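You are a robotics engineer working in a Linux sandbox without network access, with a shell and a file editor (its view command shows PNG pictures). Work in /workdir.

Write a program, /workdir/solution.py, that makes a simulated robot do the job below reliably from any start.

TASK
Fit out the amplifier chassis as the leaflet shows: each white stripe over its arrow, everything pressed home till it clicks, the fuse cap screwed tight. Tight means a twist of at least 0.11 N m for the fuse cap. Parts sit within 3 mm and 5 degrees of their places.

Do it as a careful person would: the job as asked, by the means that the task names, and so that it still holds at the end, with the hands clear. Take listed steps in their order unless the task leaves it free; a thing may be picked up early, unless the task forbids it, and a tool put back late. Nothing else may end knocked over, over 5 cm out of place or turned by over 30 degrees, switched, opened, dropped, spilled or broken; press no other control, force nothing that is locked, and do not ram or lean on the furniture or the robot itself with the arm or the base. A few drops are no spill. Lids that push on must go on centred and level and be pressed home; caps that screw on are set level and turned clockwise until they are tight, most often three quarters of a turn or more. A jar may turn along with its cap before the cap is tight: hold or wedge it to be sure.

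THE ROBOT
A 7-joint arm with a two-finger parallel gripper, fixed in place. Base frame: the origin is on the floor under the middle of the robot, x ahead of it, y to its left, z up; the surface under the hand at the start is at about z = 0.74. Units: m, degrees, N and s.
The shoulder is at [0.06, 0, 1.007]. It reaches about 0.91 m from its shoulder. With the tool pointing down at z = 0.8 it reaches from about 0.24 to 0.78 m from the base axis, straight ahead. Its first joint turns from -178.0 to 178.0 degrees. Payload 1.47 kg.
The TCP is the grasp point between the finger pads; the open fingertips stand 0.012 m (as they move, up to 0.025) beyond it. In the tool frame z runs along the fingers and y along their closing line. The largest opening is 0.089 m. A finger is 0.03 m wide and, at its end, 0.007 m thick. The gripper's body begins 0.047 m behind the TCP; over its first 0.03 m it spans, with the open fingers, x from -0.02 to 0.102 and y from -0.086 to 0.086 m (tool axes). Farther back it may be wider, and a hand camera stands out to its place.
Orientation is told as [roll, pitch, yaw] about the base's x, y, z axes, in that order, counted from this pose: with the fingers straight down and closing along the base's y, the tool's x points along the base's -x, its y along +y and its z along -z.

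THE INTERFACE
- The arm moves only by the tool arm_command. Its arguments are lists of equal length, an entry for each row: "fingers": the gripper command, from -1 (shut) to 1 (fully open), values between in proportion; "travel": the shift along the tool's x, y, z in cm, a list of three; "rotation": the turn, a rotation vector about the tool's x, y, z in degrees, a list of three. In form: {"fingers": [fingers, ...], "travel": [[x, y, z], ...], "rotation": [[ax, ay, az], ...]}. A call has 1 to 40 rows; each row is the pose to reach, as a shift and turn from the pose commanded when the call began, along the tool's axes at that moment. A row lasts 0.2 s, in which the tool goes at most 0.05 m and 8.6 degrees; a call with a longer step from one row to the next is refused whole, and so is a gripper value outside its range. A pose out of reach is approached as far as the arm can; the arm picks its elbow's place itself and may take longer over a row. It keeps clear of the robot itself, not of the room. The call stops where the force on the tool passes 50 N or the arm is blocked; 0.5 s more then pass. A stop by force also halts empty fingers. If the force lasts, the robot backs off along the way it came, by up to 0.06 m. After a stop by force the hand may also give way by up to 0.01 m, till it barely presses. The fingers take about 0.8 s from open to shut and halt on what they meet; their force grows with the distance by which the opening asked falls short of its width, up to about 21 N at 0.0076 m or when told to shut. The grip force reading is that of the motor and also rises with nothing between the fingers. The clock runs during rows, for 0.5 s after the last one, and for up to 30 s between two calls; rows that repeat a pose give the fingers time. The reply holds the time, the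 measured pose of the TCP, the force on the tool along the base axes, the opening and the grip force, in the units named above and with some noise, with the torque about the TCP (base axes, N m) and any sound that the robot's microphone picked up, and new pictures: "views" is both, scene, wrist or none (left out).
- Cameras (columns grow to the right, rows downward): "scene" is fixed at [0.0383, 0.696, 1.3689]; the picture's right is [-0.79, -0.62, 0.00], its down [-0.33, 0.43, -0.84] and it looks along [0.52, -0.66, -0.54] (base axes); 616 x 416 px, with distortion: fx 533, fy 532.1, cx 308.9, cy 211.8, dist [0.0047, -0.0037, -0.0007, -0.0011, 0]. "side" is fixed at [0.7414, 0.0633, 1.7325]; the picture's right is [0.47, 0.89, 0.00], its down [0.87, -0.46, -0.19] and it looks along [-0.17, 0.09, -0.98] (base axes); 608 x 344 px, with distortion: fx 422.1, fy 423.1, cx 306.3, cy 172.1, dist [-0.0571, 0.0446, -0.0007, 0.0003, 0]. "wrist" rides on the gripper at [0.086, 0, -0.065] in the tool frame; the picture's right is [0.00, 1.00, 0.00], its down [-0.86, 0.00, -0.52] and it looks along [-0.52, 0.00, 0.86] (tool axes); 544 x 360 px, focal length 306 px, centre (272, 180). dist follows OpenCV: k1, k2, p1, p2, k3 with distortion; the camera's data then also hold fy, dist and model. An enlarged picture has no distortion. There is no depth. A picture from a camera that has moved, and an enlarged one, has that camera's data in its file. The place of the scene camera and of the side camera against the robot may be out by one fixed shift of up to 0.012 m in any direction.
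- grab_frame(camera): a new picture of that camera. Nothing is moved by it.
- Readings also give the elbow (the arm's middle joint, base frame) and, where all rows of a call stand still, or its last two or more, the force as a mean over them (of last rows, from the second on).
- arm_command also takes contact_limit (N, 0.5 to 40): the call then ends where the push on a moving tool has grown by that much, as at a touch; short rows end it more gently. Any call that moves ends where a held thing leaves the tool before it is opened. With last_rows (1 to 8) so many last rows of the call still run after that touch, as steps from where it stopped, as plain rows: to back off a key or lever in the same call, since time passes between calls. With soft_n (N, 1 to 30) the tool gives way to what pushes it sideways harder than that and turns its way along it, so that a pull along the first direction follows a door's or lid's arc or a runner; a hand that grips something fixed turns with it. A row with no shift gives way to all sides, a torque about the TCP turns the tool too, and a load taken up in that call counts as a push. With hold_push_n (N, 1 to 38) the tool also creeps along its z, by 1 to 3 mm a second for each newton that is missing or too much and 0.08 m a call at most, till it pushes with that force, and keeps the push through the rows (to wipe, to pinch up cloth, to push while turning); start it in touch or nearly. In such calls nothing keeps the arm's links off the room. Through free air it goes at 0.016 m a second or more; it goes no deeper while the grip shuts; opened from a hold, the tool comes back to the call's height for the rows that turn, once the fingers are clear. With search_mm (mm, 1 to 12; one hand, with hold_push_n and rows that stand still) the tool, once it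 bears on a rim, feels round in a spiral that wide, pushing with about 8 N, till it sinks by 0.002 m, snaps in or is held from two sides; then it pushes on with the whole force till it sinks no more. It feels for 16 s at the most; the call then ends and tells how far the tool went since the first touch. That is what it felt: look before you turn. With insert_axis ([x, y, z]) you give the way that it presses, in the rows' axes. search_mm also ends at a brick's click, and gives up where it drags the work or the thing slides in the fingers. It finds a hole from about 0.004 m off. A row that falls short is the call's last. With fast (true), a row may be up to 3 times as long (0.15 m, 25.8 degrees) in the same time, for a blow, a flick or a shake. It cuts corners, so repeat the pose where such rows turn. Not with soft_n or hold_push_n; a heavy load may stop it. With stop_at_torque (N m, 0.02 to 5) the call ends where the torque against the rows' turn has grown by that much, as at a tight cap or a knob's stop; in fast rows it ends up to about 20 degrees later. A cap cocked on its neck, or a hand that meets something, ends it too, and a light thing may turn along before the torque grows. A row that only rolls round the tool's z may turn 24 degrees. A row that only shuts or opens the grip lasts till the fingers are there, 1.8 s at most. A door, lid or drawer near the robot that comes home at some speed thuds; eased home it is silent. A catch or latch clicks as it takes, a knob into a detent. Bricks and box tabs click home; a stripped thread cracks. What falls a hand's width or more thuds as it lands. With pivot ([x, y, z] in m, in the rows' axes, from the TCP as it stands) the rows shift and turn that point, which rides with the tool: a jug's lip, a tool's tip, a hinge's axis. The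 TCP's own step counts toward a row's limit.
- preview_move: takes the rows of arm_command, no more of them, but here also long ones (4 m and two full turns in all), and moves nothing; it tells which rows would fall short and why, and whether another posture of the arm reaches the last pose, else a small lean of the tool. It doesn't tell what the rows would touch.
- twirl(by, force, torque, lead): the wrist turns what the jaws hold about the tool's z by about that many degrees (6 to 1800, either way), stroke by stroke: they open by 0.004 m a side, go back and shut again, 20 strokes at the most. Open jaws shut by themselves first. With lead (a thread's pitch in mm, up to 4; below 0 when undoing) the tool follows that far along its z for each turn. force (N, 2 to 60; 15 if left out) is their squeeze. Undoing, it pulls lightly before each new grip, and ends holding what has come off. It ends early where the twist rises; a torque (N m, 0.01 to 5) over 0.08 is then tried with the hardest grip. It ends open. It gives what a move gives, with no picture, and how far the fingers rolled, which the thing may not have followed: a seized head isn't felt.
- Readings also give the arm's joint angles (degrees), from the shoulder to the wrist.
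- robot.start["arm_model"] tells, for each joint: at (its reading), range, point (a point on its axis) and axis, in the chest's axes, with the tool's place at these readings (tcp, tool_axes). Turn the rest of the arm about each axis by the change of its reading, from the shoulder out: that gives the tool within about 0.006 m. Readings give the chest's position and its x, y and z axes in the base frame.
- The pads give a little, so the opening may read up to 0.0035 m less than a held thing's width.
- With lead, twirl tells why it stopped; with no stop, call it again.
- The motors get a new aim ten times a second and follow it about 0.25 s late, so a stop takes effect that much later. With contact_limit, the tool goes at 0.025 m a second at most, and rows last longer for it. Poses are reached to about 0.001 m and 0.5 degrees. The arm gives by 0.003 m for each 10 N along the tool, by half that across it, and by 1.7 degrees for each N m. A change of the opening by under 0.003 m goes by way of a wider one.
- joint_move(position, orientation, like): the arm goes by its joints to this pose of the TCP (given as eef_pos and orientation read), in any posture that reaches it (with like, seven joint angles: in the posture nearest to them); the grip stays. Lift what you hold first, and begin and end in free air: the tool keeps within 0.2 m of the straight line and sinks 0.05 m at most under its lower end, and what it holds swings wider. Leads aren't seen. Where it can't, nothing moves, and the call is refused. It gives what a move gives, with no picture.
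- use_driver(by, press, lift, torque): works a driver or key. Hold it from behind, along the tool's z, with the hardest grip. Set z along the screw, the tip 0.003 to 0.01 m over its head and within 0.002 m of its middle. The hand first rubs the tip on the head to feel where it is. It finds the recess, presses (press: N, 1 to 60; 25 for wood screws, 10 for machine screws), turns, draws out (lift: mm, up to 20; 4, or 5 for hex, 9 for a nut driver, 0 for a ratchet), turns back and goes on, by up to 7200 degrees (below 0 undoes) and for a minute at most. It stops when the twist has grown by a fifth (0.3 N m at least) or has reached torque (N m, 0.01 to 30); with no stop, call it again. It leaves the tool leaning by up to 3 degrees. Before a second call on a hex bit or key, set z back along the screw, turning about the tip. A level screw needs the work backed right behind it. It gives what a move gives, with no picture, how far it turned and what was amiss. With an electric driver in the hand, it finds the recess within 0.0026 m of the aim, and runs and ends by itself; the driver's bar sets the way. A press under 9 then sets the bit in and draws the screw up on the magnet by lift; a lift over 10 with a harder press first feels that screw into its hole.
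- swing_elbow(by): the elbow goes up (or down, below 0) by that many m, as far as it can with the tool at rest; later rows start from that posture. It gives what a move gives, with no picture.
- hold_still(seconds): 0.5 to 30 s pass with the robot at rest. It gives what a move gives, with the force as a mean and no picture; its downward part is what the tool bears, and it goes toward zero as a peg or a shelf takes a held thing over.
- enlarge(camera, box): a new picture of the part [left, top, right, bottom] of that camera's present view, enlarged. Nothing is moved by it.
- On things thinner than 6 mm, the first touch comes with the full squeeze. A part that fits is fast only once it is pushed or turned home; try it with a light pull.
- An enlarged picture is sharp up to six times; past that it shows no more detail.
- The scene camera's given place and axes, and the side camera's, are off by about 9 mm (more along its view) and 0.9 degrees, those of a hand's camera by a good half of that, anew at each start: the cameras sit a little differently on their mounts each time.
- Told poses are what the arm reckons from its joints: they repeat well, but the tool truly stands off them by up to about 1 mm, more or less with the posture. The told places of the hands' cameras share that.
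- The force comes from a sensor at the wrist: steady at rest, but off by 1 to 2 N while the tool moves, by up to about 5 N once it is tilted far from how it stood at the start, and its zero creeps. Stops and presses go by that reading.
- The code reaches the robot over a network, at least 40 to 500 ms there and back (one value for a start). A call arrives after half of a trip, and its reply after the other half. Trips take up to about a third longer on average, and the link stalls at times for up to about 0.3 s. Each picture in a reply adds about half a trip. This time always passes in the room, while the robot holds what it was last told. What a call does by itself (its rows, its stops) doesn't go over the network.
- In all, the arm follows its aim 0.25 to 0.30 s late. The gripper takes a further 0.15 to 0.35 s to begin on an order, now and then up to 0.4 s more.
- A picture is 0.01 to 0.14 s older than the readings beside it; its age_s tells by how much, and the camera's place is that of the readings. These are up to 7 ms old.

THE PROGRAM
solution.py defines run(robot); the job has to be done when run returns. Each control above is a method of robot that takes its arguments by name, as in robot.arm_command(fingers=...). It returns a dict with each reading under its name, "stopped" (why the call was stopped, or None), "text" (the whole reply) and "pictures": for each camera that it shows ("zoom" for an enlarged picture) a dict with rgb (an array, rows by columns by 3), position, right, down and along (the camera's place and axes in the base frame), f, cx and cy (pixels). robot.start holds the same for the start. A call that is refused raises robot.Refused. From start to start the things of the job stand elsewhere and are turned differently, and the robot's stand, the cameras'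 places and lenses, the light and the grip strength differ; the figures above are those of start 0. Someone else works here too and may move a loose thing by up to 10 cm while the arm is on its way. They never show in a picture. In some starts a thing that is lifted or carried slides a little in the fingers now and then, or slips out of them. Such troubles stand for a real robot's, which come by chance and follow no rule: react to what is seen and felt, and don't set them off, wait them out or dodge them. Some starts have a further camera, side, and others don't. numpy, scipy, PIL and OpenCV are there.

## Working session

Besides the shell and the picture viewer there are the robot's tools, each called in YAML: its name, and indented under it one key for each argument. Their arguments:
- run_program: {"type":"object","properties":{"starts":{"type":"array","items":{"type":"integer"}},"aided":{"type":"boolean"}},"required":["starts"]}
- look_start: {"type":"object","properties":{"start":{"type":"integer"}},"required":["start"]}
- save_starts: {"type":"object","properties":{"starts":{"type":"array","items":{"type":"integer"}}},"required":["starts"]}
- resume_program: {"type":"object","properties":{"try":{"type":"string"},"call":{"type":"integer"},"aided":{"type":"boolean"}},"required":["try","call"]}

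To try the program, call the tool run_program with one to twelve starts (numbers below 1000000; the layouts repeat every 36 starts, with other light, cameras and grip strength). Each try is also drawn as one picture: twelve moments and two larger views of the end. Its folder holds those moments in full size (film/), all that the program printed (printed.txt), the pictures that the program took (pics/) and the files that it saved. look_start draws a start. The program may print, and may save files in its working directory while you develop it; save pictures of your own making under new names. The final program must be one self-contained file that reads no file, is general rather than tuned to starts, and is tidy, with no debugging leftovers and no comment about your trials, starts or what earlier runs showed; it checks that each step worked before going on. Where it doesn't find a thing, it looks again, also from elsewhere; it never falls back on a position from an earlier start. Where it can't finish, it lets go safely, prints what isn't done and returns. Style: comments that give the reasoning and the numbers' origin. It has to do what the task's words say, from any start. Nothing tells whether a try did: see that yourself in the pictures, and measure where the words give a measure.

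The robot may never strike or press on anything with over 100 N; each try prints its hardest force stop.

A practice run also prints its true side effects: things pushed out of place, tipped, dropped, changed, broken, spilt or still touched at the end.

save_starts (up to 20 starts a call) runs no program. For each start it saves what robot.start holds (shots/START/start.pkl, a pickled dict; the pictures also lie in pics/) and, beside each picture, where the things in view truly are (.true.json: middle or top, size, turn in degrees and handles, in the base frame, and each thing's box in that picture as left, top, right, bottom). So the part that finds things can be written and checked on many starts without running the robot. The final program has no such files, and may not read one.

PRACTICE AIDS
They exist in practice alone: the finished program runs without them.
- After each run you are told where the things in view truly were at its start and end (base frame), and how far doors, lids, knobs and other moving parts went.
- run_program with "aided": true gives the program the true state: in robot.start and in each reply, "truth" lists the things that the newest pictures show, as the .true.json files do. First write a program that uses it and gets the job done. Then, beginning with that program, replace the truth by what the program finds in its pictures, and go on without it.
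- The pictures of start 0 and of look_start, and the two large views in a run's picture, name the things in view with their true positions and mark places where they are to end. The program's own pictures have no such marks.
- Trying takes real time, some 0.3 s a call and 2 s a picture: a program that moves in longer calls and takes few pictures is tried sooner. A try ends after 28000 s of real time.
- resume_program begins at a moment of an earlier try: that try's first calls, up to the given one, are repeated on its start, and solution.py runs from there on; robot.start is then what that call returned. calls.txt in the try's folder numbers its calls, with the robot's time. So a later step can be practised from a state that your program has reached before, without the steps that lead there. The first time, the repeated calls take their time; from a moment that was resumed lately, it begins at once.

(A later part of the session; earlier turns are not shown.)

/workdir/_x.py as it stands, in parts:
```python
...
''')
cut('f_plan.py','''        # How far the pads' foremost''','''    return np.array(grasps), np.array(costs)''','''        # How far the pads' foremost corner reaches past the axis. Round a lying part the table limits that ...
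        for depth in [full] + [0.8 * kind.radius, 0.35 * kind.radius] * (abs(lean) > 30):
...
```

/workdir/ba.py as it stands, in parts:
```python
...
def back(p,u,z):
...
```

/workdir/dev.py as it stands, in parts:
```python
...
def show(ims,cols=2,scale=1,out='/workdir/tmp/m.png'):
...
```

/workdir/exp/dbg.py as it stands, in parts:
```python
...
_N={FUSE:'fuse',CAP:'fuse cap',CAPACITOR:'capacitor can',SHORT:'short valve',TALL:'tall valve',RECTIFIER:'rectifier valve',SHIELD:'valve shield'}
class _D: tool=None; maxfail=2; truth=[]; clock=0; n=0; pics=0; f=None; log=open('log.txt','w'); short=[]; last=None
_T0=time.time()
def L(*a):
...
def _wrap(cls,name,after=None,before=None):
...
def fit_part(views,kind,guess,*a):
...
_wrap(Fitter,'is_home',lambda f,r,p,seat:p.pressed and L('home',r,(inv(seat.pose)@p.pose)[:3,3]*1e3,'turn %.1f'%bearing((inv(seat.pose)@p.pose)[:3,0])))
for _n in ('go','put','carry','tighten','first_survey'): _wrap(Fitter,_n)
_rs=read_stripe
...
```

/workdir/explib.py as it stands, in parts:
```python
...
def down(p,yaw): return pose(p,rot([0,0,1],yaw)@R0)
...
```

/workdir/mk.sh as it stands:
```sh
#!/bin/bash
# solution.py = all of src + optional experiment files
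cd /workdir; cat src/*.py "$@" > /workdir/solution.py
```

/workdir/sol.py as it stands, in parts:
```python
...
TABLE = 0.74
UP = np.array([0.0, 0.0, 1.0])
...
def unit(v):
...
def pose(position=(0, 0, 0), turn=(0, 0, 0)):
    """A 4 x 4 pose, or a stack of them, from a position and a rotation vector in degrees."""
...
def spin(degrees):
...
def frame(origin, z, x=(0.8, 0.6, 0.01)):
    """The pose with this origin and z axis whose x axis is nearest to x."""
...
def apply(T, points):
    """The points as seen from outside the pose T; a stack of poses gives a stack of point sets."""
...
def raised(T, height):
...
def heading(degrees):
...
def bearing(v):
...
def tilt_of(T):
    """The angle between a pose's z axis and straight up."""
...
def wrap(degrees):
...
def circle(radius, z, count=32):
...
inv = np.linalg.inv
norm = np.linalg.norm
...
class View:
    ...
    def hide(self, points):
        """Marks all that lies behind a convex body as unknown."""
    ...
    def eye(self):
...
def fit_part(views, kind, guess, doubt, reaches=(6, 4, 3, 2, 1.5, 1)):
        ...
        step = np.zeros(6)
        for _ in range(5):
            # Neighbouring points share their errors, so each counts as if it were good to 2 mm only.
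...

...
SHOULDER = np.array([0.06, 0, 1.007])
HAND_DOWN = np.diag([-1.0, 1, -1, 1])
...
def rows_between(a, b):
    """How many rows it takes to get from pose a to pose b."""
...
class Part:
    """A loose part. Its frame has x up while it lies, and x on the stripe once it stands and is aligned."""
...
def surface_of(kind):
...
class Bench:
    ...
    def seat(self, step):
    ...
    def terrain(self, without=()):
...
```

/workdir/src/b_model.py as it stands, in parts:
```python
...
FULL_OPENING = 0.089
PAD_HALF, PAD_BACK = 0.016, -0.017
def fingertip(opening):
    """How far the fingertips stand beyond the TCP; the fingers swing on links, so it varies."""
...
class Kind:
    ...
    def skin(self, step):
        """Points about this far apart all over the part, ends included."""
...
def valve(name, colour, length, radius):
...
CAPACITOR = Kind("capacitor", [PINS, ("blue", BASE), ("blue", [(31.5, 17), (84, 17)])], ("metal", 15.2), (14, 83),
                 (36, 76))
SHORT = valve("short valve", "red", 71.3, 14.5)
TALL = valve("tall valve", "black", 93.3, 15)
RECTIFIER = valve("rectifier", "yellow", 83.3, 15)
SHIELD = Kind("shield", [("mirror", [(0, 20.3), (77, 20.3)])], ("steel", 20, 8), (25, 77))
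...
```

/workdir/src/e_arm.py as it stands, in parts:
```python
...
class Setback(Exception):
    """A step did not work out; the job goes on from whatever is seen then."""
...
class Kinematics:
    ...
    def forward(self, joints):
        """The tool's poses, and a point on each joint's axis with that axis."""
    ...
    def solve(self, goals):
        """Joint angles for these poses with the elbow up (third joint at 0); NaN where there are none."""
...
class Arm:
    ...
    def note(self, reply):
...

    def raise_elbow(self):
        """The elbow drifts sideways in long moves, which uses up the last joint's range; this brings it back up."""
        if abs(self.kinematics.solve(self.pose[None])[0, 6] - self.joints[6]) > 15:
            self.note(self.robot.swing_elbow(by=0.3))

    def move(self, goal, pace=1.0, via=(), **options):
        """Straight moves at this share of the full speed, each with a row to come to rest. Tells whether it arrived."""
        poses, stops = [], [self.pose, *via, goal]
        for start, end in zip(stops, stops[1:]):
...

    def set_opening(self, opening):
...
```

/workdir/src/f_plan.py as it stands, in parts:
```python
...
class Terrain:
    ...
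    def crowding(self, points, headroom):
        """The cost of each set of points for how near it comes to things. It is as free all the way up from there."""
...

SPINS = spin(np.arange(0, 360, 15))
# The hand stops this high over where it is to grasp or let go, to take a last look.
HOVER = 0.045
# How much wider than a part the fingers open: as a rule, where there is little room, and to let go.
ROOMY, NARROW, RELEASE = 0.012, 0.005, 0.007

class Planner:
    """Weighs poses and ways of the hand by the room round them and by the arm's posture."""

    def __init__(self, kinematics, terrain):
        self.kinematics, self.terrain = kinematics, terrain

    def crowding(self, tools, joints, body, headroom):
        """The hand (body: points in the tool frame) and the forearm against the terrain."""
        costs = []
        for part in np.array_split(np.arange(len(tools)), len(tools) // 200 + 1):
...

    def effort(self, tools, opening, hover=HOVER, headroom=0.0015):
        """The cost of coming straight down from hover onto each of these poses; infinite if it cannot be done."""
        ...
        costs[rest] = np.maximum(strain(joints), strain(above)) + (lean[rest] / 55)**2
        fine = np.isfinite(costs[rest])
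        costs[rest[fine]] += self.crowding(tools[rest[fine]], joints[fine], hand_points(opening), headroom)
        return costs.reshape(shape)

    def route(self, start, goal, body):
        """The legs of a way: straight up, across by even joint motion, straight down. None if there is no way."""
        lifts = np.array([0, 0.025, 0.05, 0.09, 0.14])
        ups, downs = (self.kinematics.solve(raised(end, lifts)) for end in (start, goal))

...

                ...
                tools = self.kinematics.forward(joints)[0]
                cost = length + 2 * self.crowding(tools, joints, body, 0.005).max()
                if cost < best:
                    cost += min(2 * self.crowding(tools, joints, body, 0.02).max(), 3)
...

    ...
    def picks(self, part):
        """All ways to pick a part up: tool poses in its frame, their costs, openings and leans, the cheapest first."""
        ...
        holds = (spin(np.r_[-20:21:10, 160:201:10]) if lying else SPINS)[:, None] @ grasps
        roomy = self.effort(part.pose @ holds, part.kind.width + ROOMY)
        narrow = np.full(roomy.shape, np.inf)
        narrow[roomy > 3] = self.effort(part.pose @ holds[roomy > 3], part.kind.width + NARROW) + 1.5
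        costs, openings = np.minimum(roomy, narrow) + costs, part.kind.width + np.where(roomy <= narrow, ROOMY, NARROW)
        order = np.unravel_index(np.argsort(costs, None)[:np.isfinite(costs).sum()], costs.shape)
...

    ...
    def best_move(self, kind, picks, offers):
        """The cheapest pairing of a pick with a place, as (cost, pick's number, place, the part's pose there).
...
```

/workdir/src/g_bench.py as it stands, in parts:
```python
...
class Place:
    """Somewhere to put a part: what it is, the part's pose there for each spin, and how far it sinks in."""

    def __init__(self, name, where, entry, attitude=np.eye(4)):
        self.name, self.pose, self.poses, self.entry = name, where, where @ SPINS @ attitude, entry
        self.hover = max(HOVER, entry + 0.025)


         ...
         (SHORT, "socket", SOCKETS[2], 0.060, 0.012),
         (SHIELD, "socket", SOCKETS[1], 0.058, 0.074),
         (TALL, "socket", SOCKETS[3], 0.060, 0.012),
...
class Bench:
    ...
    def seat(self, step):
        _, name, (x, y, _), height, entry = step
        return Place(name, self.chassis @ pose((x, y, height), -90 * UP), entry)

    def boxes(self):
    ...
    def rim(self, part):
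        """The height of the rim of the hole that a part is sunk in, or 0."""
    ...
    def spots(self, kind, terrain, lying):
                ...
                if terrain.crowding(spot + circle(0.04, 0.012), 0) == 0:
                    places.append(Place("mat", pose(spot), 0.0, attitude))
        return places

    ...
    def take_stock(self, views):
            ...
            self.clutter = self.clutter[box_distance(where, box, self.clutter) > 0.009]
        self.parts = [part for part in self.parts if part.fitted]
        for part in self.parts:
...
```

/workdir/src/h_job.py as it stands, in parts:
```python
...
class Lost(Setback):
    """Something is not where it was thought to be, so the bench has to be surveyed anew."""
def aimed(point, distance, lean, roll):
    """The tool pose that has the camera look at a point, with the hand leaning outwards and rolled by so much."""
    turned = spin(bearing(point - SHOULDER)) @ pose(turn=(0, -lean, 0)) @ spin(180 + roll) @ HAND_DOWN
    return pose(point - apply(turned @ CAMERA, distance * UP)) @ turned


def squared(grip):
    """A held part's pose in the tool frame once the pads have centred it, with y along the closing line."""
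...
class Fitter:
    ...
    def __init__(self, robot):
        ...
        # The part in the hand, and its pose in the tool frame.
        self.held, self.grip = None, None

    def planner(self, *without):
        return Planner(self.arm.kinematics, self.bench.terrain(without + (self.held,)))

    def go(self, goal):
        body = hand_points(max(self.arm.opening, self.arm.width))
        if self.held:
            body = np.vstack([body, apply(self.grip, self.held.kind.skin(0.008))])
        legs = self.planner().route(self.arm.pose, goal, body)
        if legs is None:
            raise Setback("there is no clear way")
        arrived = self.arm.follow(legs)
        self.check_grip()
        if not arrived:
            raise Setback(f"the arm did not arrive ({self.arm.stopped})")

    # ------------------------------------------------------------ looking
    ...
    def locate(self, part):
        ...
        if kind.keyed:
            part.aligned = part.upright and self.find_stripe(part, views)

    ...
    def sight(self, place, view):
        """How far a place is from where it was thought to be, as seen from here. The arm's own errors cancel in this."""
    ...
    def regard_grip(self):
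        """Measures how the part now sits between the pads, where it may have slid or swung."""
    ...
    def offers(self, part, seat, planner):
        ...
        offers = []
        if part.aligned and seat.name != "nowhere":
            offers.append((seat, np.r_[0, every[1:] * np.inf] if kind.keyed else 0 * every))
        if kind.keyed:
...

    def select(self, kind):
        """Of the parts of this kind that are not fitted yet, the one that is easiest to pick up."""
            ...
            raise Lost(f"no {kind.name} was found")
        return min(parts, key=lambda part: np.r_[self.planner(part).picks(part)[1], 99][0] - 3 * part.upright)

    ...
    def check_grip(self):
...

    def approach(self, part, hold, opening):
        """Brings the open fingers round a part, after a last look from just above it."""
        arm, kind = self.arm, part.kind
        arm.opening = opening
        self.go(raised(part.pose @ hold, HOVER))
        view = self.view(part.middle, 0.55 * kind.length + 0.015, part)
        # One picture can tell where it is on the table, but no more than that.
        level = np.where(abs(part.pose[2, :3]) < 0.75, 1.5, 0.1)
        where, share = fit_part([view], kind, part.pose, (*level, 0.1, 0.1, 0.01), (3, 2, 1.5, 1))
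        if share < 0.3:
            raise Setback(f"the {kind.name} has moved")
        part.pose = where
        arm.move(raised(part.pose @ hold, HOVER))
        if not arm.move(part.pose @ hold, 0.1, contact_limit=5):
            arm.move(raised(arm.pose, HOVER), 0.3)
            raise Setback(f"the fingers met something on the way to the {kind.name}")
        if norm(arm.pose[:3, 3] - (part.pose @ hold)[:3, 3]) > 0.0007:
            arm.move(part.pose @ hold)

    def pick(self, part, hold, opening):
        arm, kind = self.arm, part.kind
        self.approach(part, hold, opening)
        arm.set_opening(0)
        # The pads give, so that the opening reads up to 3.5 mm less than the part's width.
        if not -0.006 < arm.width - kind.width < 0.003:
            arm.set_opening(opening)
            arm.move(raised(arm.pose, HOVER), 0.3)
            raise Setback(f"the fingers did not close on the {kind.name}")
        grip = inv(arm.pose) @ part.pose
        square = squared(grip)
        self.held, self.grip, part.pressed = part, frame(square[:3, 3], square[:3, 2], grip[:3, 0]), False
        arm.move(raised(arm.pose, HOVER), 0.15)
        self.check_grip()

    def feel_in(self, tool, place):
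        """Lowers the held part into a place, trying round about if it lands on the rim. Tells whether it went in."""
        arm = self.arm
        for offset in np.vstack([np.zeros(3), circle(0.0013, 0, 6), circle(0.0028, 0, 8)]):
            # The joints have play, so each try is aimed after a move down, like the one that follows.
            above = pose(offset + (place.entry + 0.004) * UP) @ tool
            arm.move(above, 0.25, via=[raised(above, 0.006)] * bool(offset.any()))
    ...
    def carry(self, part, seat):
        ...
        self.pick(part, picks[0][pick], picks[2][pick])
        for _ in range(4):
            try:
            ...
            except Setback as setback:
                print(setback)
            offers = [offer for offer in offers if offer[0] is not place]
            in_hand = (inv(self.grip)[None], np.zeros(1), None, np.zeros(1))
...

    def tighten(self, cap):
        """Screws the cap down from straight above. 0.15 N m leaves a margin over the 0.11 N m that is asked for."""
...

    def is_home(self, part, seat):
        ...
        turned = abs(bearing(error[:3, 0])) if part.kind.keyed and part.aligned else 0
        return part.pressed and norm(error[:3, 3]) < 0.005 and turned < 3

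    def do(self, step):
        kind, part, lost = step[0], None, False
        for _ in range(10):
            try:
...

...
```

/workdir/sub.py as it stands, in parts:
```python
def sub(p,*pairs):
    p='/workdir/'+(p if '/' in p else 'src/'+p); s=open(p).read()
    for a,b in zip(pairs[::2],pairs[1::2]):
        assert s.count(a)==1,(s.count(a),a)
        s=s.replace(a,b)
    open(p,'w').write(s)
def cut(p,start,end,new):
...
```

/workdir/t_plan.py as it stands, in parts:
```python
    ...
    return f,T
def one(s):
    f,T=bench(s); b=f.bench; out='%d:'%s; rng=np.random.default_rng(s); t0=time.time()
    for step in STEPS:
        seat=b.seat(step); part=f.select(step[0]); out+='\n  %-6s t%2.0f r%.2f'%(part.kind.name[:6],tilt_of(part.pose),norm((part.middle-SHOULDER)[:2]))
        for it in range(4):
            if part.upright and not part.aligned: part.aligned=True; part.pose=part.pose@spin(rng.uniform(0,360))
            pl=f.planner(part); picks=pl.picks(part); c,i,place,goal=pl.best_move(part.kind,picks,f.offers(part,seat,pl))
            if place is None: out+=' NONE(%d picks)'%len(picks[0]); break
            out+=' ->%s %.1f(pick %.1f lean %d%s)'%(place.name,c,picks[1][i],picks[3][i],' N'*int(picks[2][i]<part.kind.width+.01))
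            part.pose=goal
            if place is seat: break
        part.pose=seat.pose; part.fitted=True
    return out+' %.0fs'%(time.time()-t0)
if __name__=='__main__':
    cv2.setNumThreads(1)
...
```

```bash
cd /workdir && ./px <<'E'
from sub import *
sub('f_plan.py','''    """Weighs poses and ways of the hand by the room round them and by the arm's posture."""

    def __init__(self, kinematics, terrain):
        self.kinematics, self.terrain = kinematics, terrain
''','''    """Weighs poses and ways of the hand by the room round them and by the arm's posture.

    duds: poses of the hand at which something has gone wrong; those like them are avoided.
    """

    def __init__(self, kinematics, terrain, duds):
        self.kinematics, self.terrain, self.duds = kinematics, terrain, duds
''','''        fine = np.isfinite(costs[rest])
''','''        costs[rest] += sum(3 * (rows_between(dud, tools[rest]) < 1.1) for dud in self.duds)
        fine = np.isfinite(costs[rest])
''','''        roomy = self.effort(part.pose @ holds, part.kind.width + ROOMY)
        narrow = np.full(roomy.shape, np.inf)
        narrow[roomy > 3] = self.effort(part.pose @ holds[roomy > 3], part.kind.width + NARROW) + 1.5
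''','''        effort = functools.partial(self.effort, headroom=0.1 * part.kind.radius)
        roomy = effort(part.pose @ holds, part.kind.width + ROOMY)
        narrow = np.full(roomy.shape, np.inf)
        narrow[roomy > 3] = effort(part.pose @ holds[roomy > 3], part.kind.width + NARROW) + 1.5
''')
open('/workdir/src/f_plan.py','a').write('''
    def best_nudge(self, part, beside):
        """How to shift a lying part that cannot be picked up as it lies. beside: a planner that has it in its terrain.

        Returns the cost, the hand's first pose, its opening, how far it goes once shut, and the part's pose then.
        """
        kind, middle, axis = part.kind, part.middle, bearing(part.pose[:3, 2])
        # Hands that lean by various angles, each with the lowest edge of its fingertips at the origin.
        hands = np.array([leaning(lean) @ pose((PAD_HALF * (lean > 0), 0, -fingertip(0.015))) for lean in (0, 20, 35, 45, 55, 62)])
        low, options = middle - 0.75 * kind.radius * UP, []
        for turn, flip, draw in itertools.product((20, -20, 40, -40, 55, -55), (0, 180), (0, 0.05)):
            # Wide open fingers that shut on it at a slant turn it into line with their pads, and can then draw it back.
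            shift = -draw * heading(axis + turn + flip)
            options.append((pose(low) @ spin(axis + turn + flip) @ hands, FULL_OPENING, shift, turn))
        for way, distance in itertools.product((0, 90, 180, 270), (0.035, 0.07)):
            # Shut fingers push it along, or roll it sideways.
            push, behind = heading(axis + way), 0.02 + (kind.radius if way % 180 else kind.length / 2)
            starts = pose(low - behind * push) @ spin(axis + np.arange(0, 360, 45))[:, None] @ hands
            options.append((starts.reshape(-1, 4, 4), 0.0, distance * push, 0))
        waist = surface_of(kind)[abs(surface_of(kind)[:, 0]) < 0.0007]
        best = (np.inf, None, None, None, None)
        for starts, opening, shift, turn in options:
            way = pose(middle + np.outer((0.5, 1), shift)) @ spin(np.array([0.5, 1]) * turn) @ pose(-middle) @ part.pose
            travel = shift + 0.012 * unit(shift) * (opening == 0)
            costs = beside.effort(starts, opening) + self.effort(pose(travel) @ starts, min(opening, kind.width + RELEASE))
            cost = costs.min() + min(self.terrain.crowding(apply(way, waist), 0).max(), 12) + abs(turn) / 30 + 15 * norm(shift)
            if cost < best[0]:
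                cost += np.r_[self.picks(Part(kind, way[1]))[1], np.inf][0]
                best = min(best, (cost, starts[costs.argmin()], opening, travel, way[1]), key=lambda entry: entry[0])
        return best
''')
sub('f_plan.py','''SPINS = spin(np.arange(0, 360, 15))
''','''def leaning(lean):
    """The hand pointing down and by so much towards x, with the camera on that side and the fingers shutting along y."""
    return pose(turn=(0, -lean, 0)) @ spin(180) @ HAND_DOWN


SPINS = spin(np.arange(0, 360, 15))
''')
sub('h_job.py','''    turned = spin(bearing(point - SHOULDER)) @ pose(turn=(0, -lean, 0)) @ spin(180 + roll) @ HAND_DOWN
''','''    turned = spin(bearing(point - SHOULDER)) @ leaning(lean) @ spin(-roll)
''','''        self.held, self.grip = None, None

    def planner(self, *without):
        return Planner(self.arm.kinematics, self.bench.terrain(without + (self.held,)))
''','''        self.held, self.grip, self.duds = None, None, []

    def planner(self, *without):
        return Planner(self.arm.kinematics, self.bench.terrain(without + (self.held,)), self.duds)
''')
sub('./t_plan.py','''            if place is None: out+=' NONE(%d picks)'%len(picks[0]); break
''','''            if place is None or picks[1][i]>LIM:
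                n=pl.best_nudge(part,f.planner()) if not part.upright else (np.inf,None)
                out+=' NONE(%d picks %.1f)'%(len(picks[0]),np.r_[picks[1],99][0])
                if n[1] is None:
                    if place is None: break
                elif place is None or n[0]<picks[1][i]:
                    out+=' nudge %.1f open %.0f by %.0f turn %.0f lean %.0f'%(n[0],n[2]*1e3,norm(n[3])*1e3,wrap(bearing(n[4][:3,2])-bearing(part.pose[:3,2])),180-tilt_of(n[1])); part.pose=n[4]; continue
''','def one(s):','LIM=8\ndef one(s):','''seat=b.seat(step); part=f.select(step[0]); out+='\\n  %-6s''','''seat=b.seat(step); part=f.select(step[0]); keep=out; bad=False; out+='\\n  %-6s''',
'''            part.pose=goal
''','''            part.pose=goal; bad|=c>9 or picks[1][i]>4 or place is seat and c>4
''','''        part.pose=seat.pose; part.fitted=True
''','''        part.pose=seat.pose; part.fitted=True
        if not bad and 'NONE' not in out[len(keep):]: out=keep
''','range(4)','range(5)')
E
cat tmp/bench.out
```

```text
0 miss [] st2 clear 3105 37s
1 miss [] st2 clear 2766 37s
2 short  3/6 miss [] st2 clear 2224 55s
3 miss [] st2 clear 1333 34s
4 miss [] st2 clear 2241 28s
5 shield 4/1 fuse c 4/2 miss [] st2 clear 2697 26s
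6 miss [] st2 clear 581 14s
7 ?fuse miss [] st2 clear 1296 27s
8 miss [] st2 clear 1367 12s
9 miss [] st2 clear 2470 17s
10 capaci 1/5 miss [] st2 clear 1603 18s
```

```bash
cd /workdir && ./px <<'E'
from sub import *
cut('e_arm.py','    def raise_elbow','    def move','''    def raise_elbow(self):
        """The elbow drifts sideways in long moves, which uses up the last joint's range; this brings it back up."""
        postures = np.r_[self.kinematics.solve(self.pose[None]), [self.joints]]
        wanted, now = self.kinematics.forward(np.nan_to_num(postures))[1][:, 3, 2]
        if abs(postures[0, 6] - postures[1, 6]) > 15 and wanted - now > 0.01:
            self.note(self.robot.swing_elbow(by=wanted - now - 0.003))

''')
sub('f_plan.py','''    def route(self, start, goal, body):
        """The legs of a way: straight up, across by even joint motion, straight down. None if there is no way."""
''','''    def route(self, start, goal, body, floor):
        """The legs of a way: straight up, across by even joint motion, straight down. None if there is no way.

        floor: a height over which the TCP should keep on the way across, if it can.
        """
''','''                cost = length + 2 * self.crowding(tools, joints, body, 0.005).max()
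''','''                cost = length + 2 * self.crowding(tools, joints, body, 0.005).max() + 40 * max(floor - tools[:, 2, 3].min(), 0)
''','''# The hand stops this high over where it is to grasp or let go, to take a last look.
HOVER = 0.045
''','''# The hand stops at least this high over where it is to grasp or let go, to take a last look.
HOVER = 0.045
''','''class Planner:''','''def hover_over(kind):
    """How high over a grasp the fingertips are clear of a part of this kind, even if it has been moved under them."""
    return max(HOVER, kind.length - 0.02)


class Planner:''','functools.partial(self.effort, headroom','functools.partial(self.effort, hover=hover_over(part.kind), headroom')
sub('g_bench.py','''    """Somewhere to put a part: what it is, the part's pose there for each spin, and how far it sinks in."""

    def __init__(self, name, where, entry, attitude=np.eye(4)):
        self.name, self.pose, self.poses, self.entry = name, where, where @ SPINS @ attitude, entry
        self.hover = max(HOVER, entry + 0.025)
''','''    """Somewhere to put a part: what it is, the part's pose there for each spin, and how far it sinks past the rim."""

    def __init__(self, name, where, entry, hover=HOVER, attitude=np.eye(4)):
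        self.name, self.pose, self.entry, self.hover = name, where, entry, hover
        self.poses = where @ SPINS @ attitude
''','0.058, 0.074)','0.058, 0.014)','''        _, name, (x, y, _), height, entry = step
        return Place(name, self.chassis @ pose((x, y, height), -90 * UP), entry)
''','''        kind, name, (x, y, _), height, entry = step
        # The shield has to come in over the top of its valve.
        hover = SHORT.length + 0.028 if kind is SHIELD else HOVER
        return Place(name, self.chassis @ pose((x, y, height), -90 * UP), entry, hover)
''','Place("mat", pose(spot), 0.0, attitude)','Place("mat", pose(spot), 0.004, attitude=attitude)',
'[part for part in self.parts if part.fitted]','[part for part in self.parts if part.pressed]')
sub('h_job.py','''        legs = self.planner().route(self.arm.pose, goal, body)
''','''        # An empty hand travels higher than any loose part stands, in case one has been moved into its way.
        legs = self.planner().route(self.arm.pose, goal, body, TABLE + 0.13 * (not self.held))
''','''        if not arrived:
            raise Setback(f"the arm did not arrive''','''        if not arrived:
            self.duds.append(goal)
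            raise Setback(f"the arm did not arrive''','''        if legs is None:
''','''        if legs is None:
            self.duds.append(goal)
''','part.aligned and seat.name != "nowhere"','part.aligned',
'''np.r_[self.planner(part).picks(part)[1], 99][0] - 3 * part.upright)''','''np.r_[self.planner(part).picks(part)[1], 99][0] - 3 * part.upright - 200 * part.pressed)''')
cut('h_job.py','    def approach','    def tighten','''    def approach(self, part, hold, opening):
        """Brings the open fingers round a part, after a last look from just above it."""
        arm, kind, hover = self.arm, part.kind, hover_over(part.kind)
        arm.opening = opening
        self.go(raised(part.pose @ hold, hover))
        view = self.view(part.middle, 0.55 * kind.length + 0.015, part)
        # One picture can tell where it is on the table, but no more than that.
        level = np.where(abs(part.pose[2, :3]) < 0.75, 1.5, 0.1)
        where, share = fit_part([view], kind, part.pose, (*level, 0.1, 0.1, 0.01), (3, 2, 1.5, 1))
        if share < 0.28:
            self.duds.append(part.pose @ hold)
            raise Lost(f"the {kind.name} has moved")
        part.pose, tool = where, where @ hold
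        arm.move(raised(tool, hover))
        arm.move(tool, 0.1, contact_limit=5)
        # A touch in the last millimetres is the table's, which the fingertips almost reach round a thin part.
        if norm(arm.pose[:3, 3] - tool[:3, 3]) > 0.0025:
            self.duds.append(tool)
            arm.move(raised(arm.pose, hover), 0.3)
            raise Setback(f"the fingers met something on the way to the {kind.name}")
        if not arm.stopped and norm(arm.pose[:3, 3] - tool[:3, 3]) > 0.0007:
            arm.move(tool)

    def withdraw(self, opening):
        self.held = None
        self.arm.set_opening(opening)
        self.arm.move(raised(self.arm.pose, HOVER), 0.25)

    def nudge(self, part):
        """Turns or slides a lying part to where it can be picked up."""
        _, start, opening, travel, where = self.planner(part).best_nudge(part, self.planner())
        if start is None:
            raise Lost(f"there is no way to move the {part.kind.name}")
        self.approach(part, inv(part.pose) @ start, opening)
        self.arm.set_opening(0)
        self.arm.move(pose(travel) @ self.arm.pose, 0.08, contact_limit=6)
        self.withdraw(self.arm.width + RELEASE)
        self.duds.append(start)
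        part.pose = where

    def pick(self, part, hold, opening):
        arm, kind = self.arm, part.kind
        self.approach(part, hold, opening)
        arm.set_opening(0)
        # Glass is up to 3 mm thinner than the base, and the pads give by up to 3.5 mm.
        if not -min(0.007, kind.radius) < arm.width - kind.width < 0.003:
            self.duds.append(arm.pose)
            self.withdraw(opening)
            raise Setback(f"the fingers did not close on the {kind.name}")
        grip = inv(arm.pose) @ part.pose
        square = squared(grip)
        self.held, self.grip, part.pressed = part, frame(square[:3, 3], square[:3, 2], grip[:3, 0]), False
        arm.move(raised(arm.pose, HOVER), 0.15)
        self.check_grip()

    def feel_in(self, tool, place):
        """Lowers the held part into a place, trying round about if it lands on the rim. Tells whether it went in."""
        arm = self.arm
        for offset in np.vstack([np.zeros(3), circle(0.0013, 0, 6), circle(0.0028, 0, 8)]):
            # The joints have play, so each try is aimed after a move down, like the one that follows.
            above = pose(offset + (place.entry + 0.004) * UP) @ tool
            if offset.any():
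                arm.move(above, 0.25, via=[raised(above, 0.006)])
            else:
                arm.move(above, 0.1, contact_limit=4)
            arm.move(pose(offset - 0.005 * UP) @ tool, 0.03, contact_limit=4)
            self.check_grip()
            if place.name == "mat" or arm.pose[2, 3] - tool[2, 3] < max(0.55 * place.entry, 0.003):
                return bool(arm.stopped)
        return False

    def put(self, place, goal):
        """Sets the held part down at a pose and lets go; in a socket it is pressed till it clicks."""
        arm, part = self.arm, self.held
        self.go(raised(goal @ inv(self.grip), place.hover))
        self.regard_grip()
        view = self.view()
        view.hide(apply(part.pose, part.kind.skin(0.01)))
        tool = pose(self.sight(place, view)) @ goal @ inv(self.grip)
        arm.move(raised(tool, place.hover))
        arm.clicked = False
        went_in = self.feel_in(tool, place)
        if went_in and place.name == "socket" and not arm.clicked:
            # The sockets click at under 6 N; at about 10 N the part starts to slide in the fingers.
            arm.move(raised(arm.pose, -0.012), 0.02, contact_limit=10)
            went_in = arm.clicked
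        if not went_in:
            self.duds.append(tool)
            arm.move(raised(tool, place.hover), 0.2)
            raise Setback(f"the {part.kind.name} did not go into the {place.name}")
        part.pose, part.pressed = goal, place.name not in ("hole", "mat")
        self.withdraw(part.kind.width + RELEASE)

    def carry(self, part, seat):
        """Moves a part one stage nearer home. If the place will not take it, the next best one has to."""
        planner = self.planner(part)
        picks, offers = planner.picks(part), self.offers(part, seat, planner)
        _, pick, place, goal = planner.best_move(part.kind, picks, offers)
        if place is None:
            return self.nudge(part)
        offers.append((Place("mat", part.pose, 0.004), 20 + ONE_SPIN))
        self.pick(part, picks[0][pick], picks[2][pick])
        for _ in range(5):
            try:
                return self.put(place, goal)
            except Setback as setback:
                if not self.held:
                    raise
                print(setback)
            offers = [offer for offer in offers if offer[0] is not place]
            in_hand = (inv(self.grip)[None], np.zeros(1), None, np.zeros(1))
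            _, _, place, goal = planner.best_move(part.kind, in_hand, offers)
            if place is None:
                break
        # Nothing else is left but to lower it till it rests on something, so that it does not fall.
        self.arm.move(raised(self.arm.pose, TABLE - self.arm.pose[2, 3]), 0.05, contact_limit=4)
        self.withdraw(part.kind.width + RELEASE)
        raise Lost(f"there was no place for the {part.kind.name}")

''')
sub('h_job.py','np.r_[0, every[1:] * np.inf] if kind.keyed','ONE_SPIN if kind.keyed','turned < 3','turned < 3.5','for _ in range(10):','for _ in range(16):','''                if self.held:
                    raise
                print(setback)
                lost''','''                print(setback)
                lost''','''        kind, part, lost = step[0], None, False
''','''        kind, part, lost, self.duds = step[0], None, False, []
''')
sub('f_plan.py','''SPINS = spin(np.arange(0, 360, 15))
''','''SPINS = spin(np.arange(0, 360, 15))
ONE_SPIN = np.r_[0, np.full(len(SPINS) - 1, np.inf)]
''')
sub('exp/dbg.py','''for _n in ('go',''','''_wrap(Planner,'best_nudge',lambda s,r,p,b:L('nudge %.1f'%r[0],*([] if r[1] is None else ['open %.0f by %.0f turn %.0f lean %.0f'%(r[2]*1e3,norm(r[3])*1e3,wrap(bearing(r[4][:3,2])-bearing(p.pose[:3,2])),180-tilt_of(r[1]))])))
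for _n in ('nudge','go',''','maxfail=2','maxfail=7')
E
cat tmp/bench.out | tail -n +12
```

```text
11 miss [] st2 clear 1994 29s
12 fuse c 227/90 tall v 16/11 rectif 7/1 short  177/112 miss [] st2 clear 1927 42s
13 capaci 1/6 short  114/92 short  101/172 tall v 512/-2 miss [] st2 clear 11 38s
14 capaci 20/1 tall v 238/-86 fuse c 184/115 short  246/56 miss ['short valve'] st2 clear 1678 38s
15 fuse c 417/91 short  268/25 miss [] st2 clear 1238 27s
```

```bash
cd /workdir && pkill -f t_bench.py; export OMP_NUM_THREADS=1 OPENBLAS_NUM_THREADS=1; python t_bench.py 16 23 25 26 29 30 32 35 2>&1 | cut -c1-200; time python t_plan.py 4 6 11 23 25 29 30 35 2>&1 | cut -c1-250
```

```text
16 capaci 5/3 miss [] st2 clear 2049 20s
23 fuse c 2/6 miss [] st2 clear 1074 32s
25 fuse c 5/5 miss [] st2 clear 1759 32s
26 tall v 158/-56 miss [] st2 clear 1085 43s
29 miss [] st2 clear 1981 29s
30 miss [] st2 clear 540 29s
32 fuse c 3/6 miss [] st2 clear 1351 30s
35 miss [] st2 clear 2977 28s
4:
  capaci t92 r0.70 ->mat 14.2(pick 3.2 lean 90) ->hole 5.7(pick 0.9 lean 65) ->socket 0.3(pick 0.3 lean 0)
  tall v t89 r0.84 NONE(0 picks 99.0) nudge 17.3 open 89 by 50 turn -55 lean 55 ->mat 15.1(pick 3.6 lean 130) ->hole 6.4(pick 1.1 lean 65) ->socket 0.9(pick 0.6 lean 7)
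  rectif t92 r0.64 ->hole 9.8(pick 2.4 lean 75) ->socket 1.2(pick 0.7 lean 15) 42s
6:
  rectif t87 r0.69 ->mat 13.6(pick 2.5 lean 110) ->hole 6.4(pick 1.0 lean 75) ->socket 0.5(pick 0.3 lean 0) 36s
11:
  tall v t88 r0.82 NONE(0 picks 99.0) 32s
23:
  tall v t91 r0.82 NONE(0 picks 99.0) nudge 6.4 open 89 by 50 turn -40 lean 45 ->hole 5.9(pick 1.5 lean -55) ->socket 0.3(pick 0.3 lean 0) 35s
25:
  capaci t92 r0.87 NONE(0 picks 99.0)
  tall v t90 r0.79 NONE(12 picks 10.4) ->hole 20.5(pick 16.7 lean -35 N) ->socket 0.3(pick 0.3 lean 0) 30s
29:
  capaci t90 r0.75 NONE(0 picks 99.0)
  tall v t90 r0.41 NONE(0 picks 99.0) nudge 7.9 open 0 by 82 turn 0 lean 0 ->hole 8.4(pick 3.2 lean 75) ->socket 0.3(pick 0.3 lean 0) 31s
30:
  rectif t90 r0.41 ->mat 19.0(pick 7.8 lean 75 N) ->hole 6.3(pick 1.3 lean 65) ->socket 0.6(pick 0.4 lean 0) 34s
35:
  capaci t91 r0.76 ->mat 13.7(pick 2.5 lean -75) ->hole 5.5(pick 1.1 lean 55) ->socket 0.3(pick 0.3 lean 0) 33s
real	2m21.084s
user	4m31.141s
sys	0m0.397s
```

```bash
cd /workdir && ./px <<'E'
from t_map import *
ims=[]
for s,kind in ((11,TALL),(25,CAPACITOR),(25,TALL),(29,CAPACITOR),(4,TALL),(30,RECTIFIER)):
    f,T=bench(s); p=max([p for p in f.bench.parts if p.kind is kind],key=lambda p:norm(p.middle-SHOULDER))
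    im=tmap(f.bench,p.middle); cv2.putText(im,'%d %s'%(s,kind.name),(70,15),0,.5,(255,255,255)); ims.append(im)
show(ims,3)
E
```

```text
(no output)
```

View /workdir/tmp/m.png

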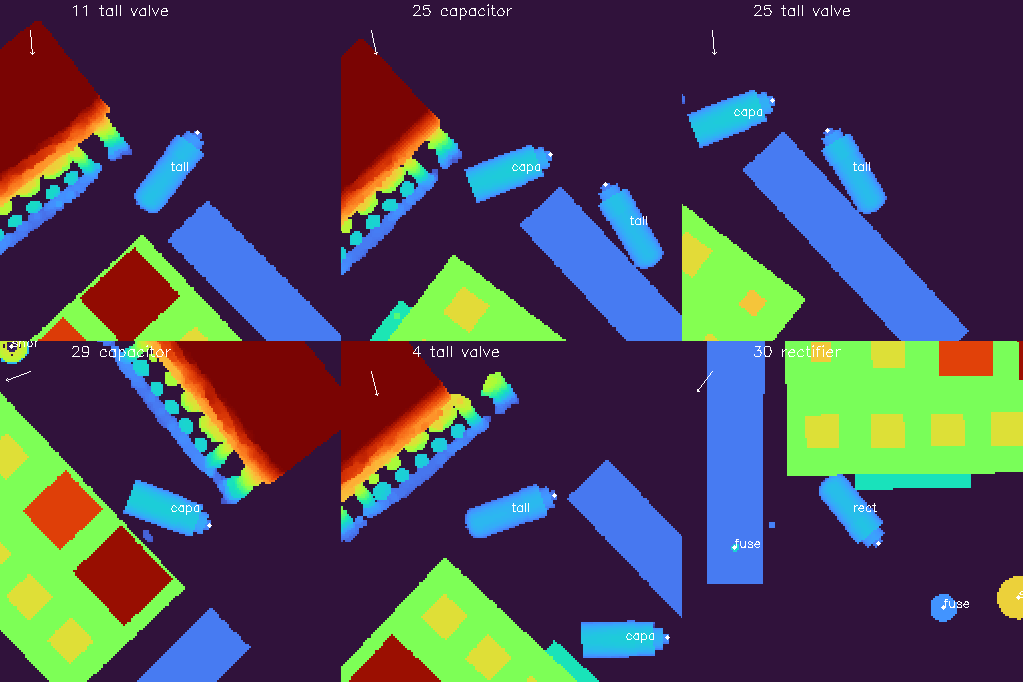

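```bash
cd /workdir && ./mk.sh exp/dbg.py && python -c "import ast;ast.parse(open('solution.py').read())"
```

```text
(no output)
```

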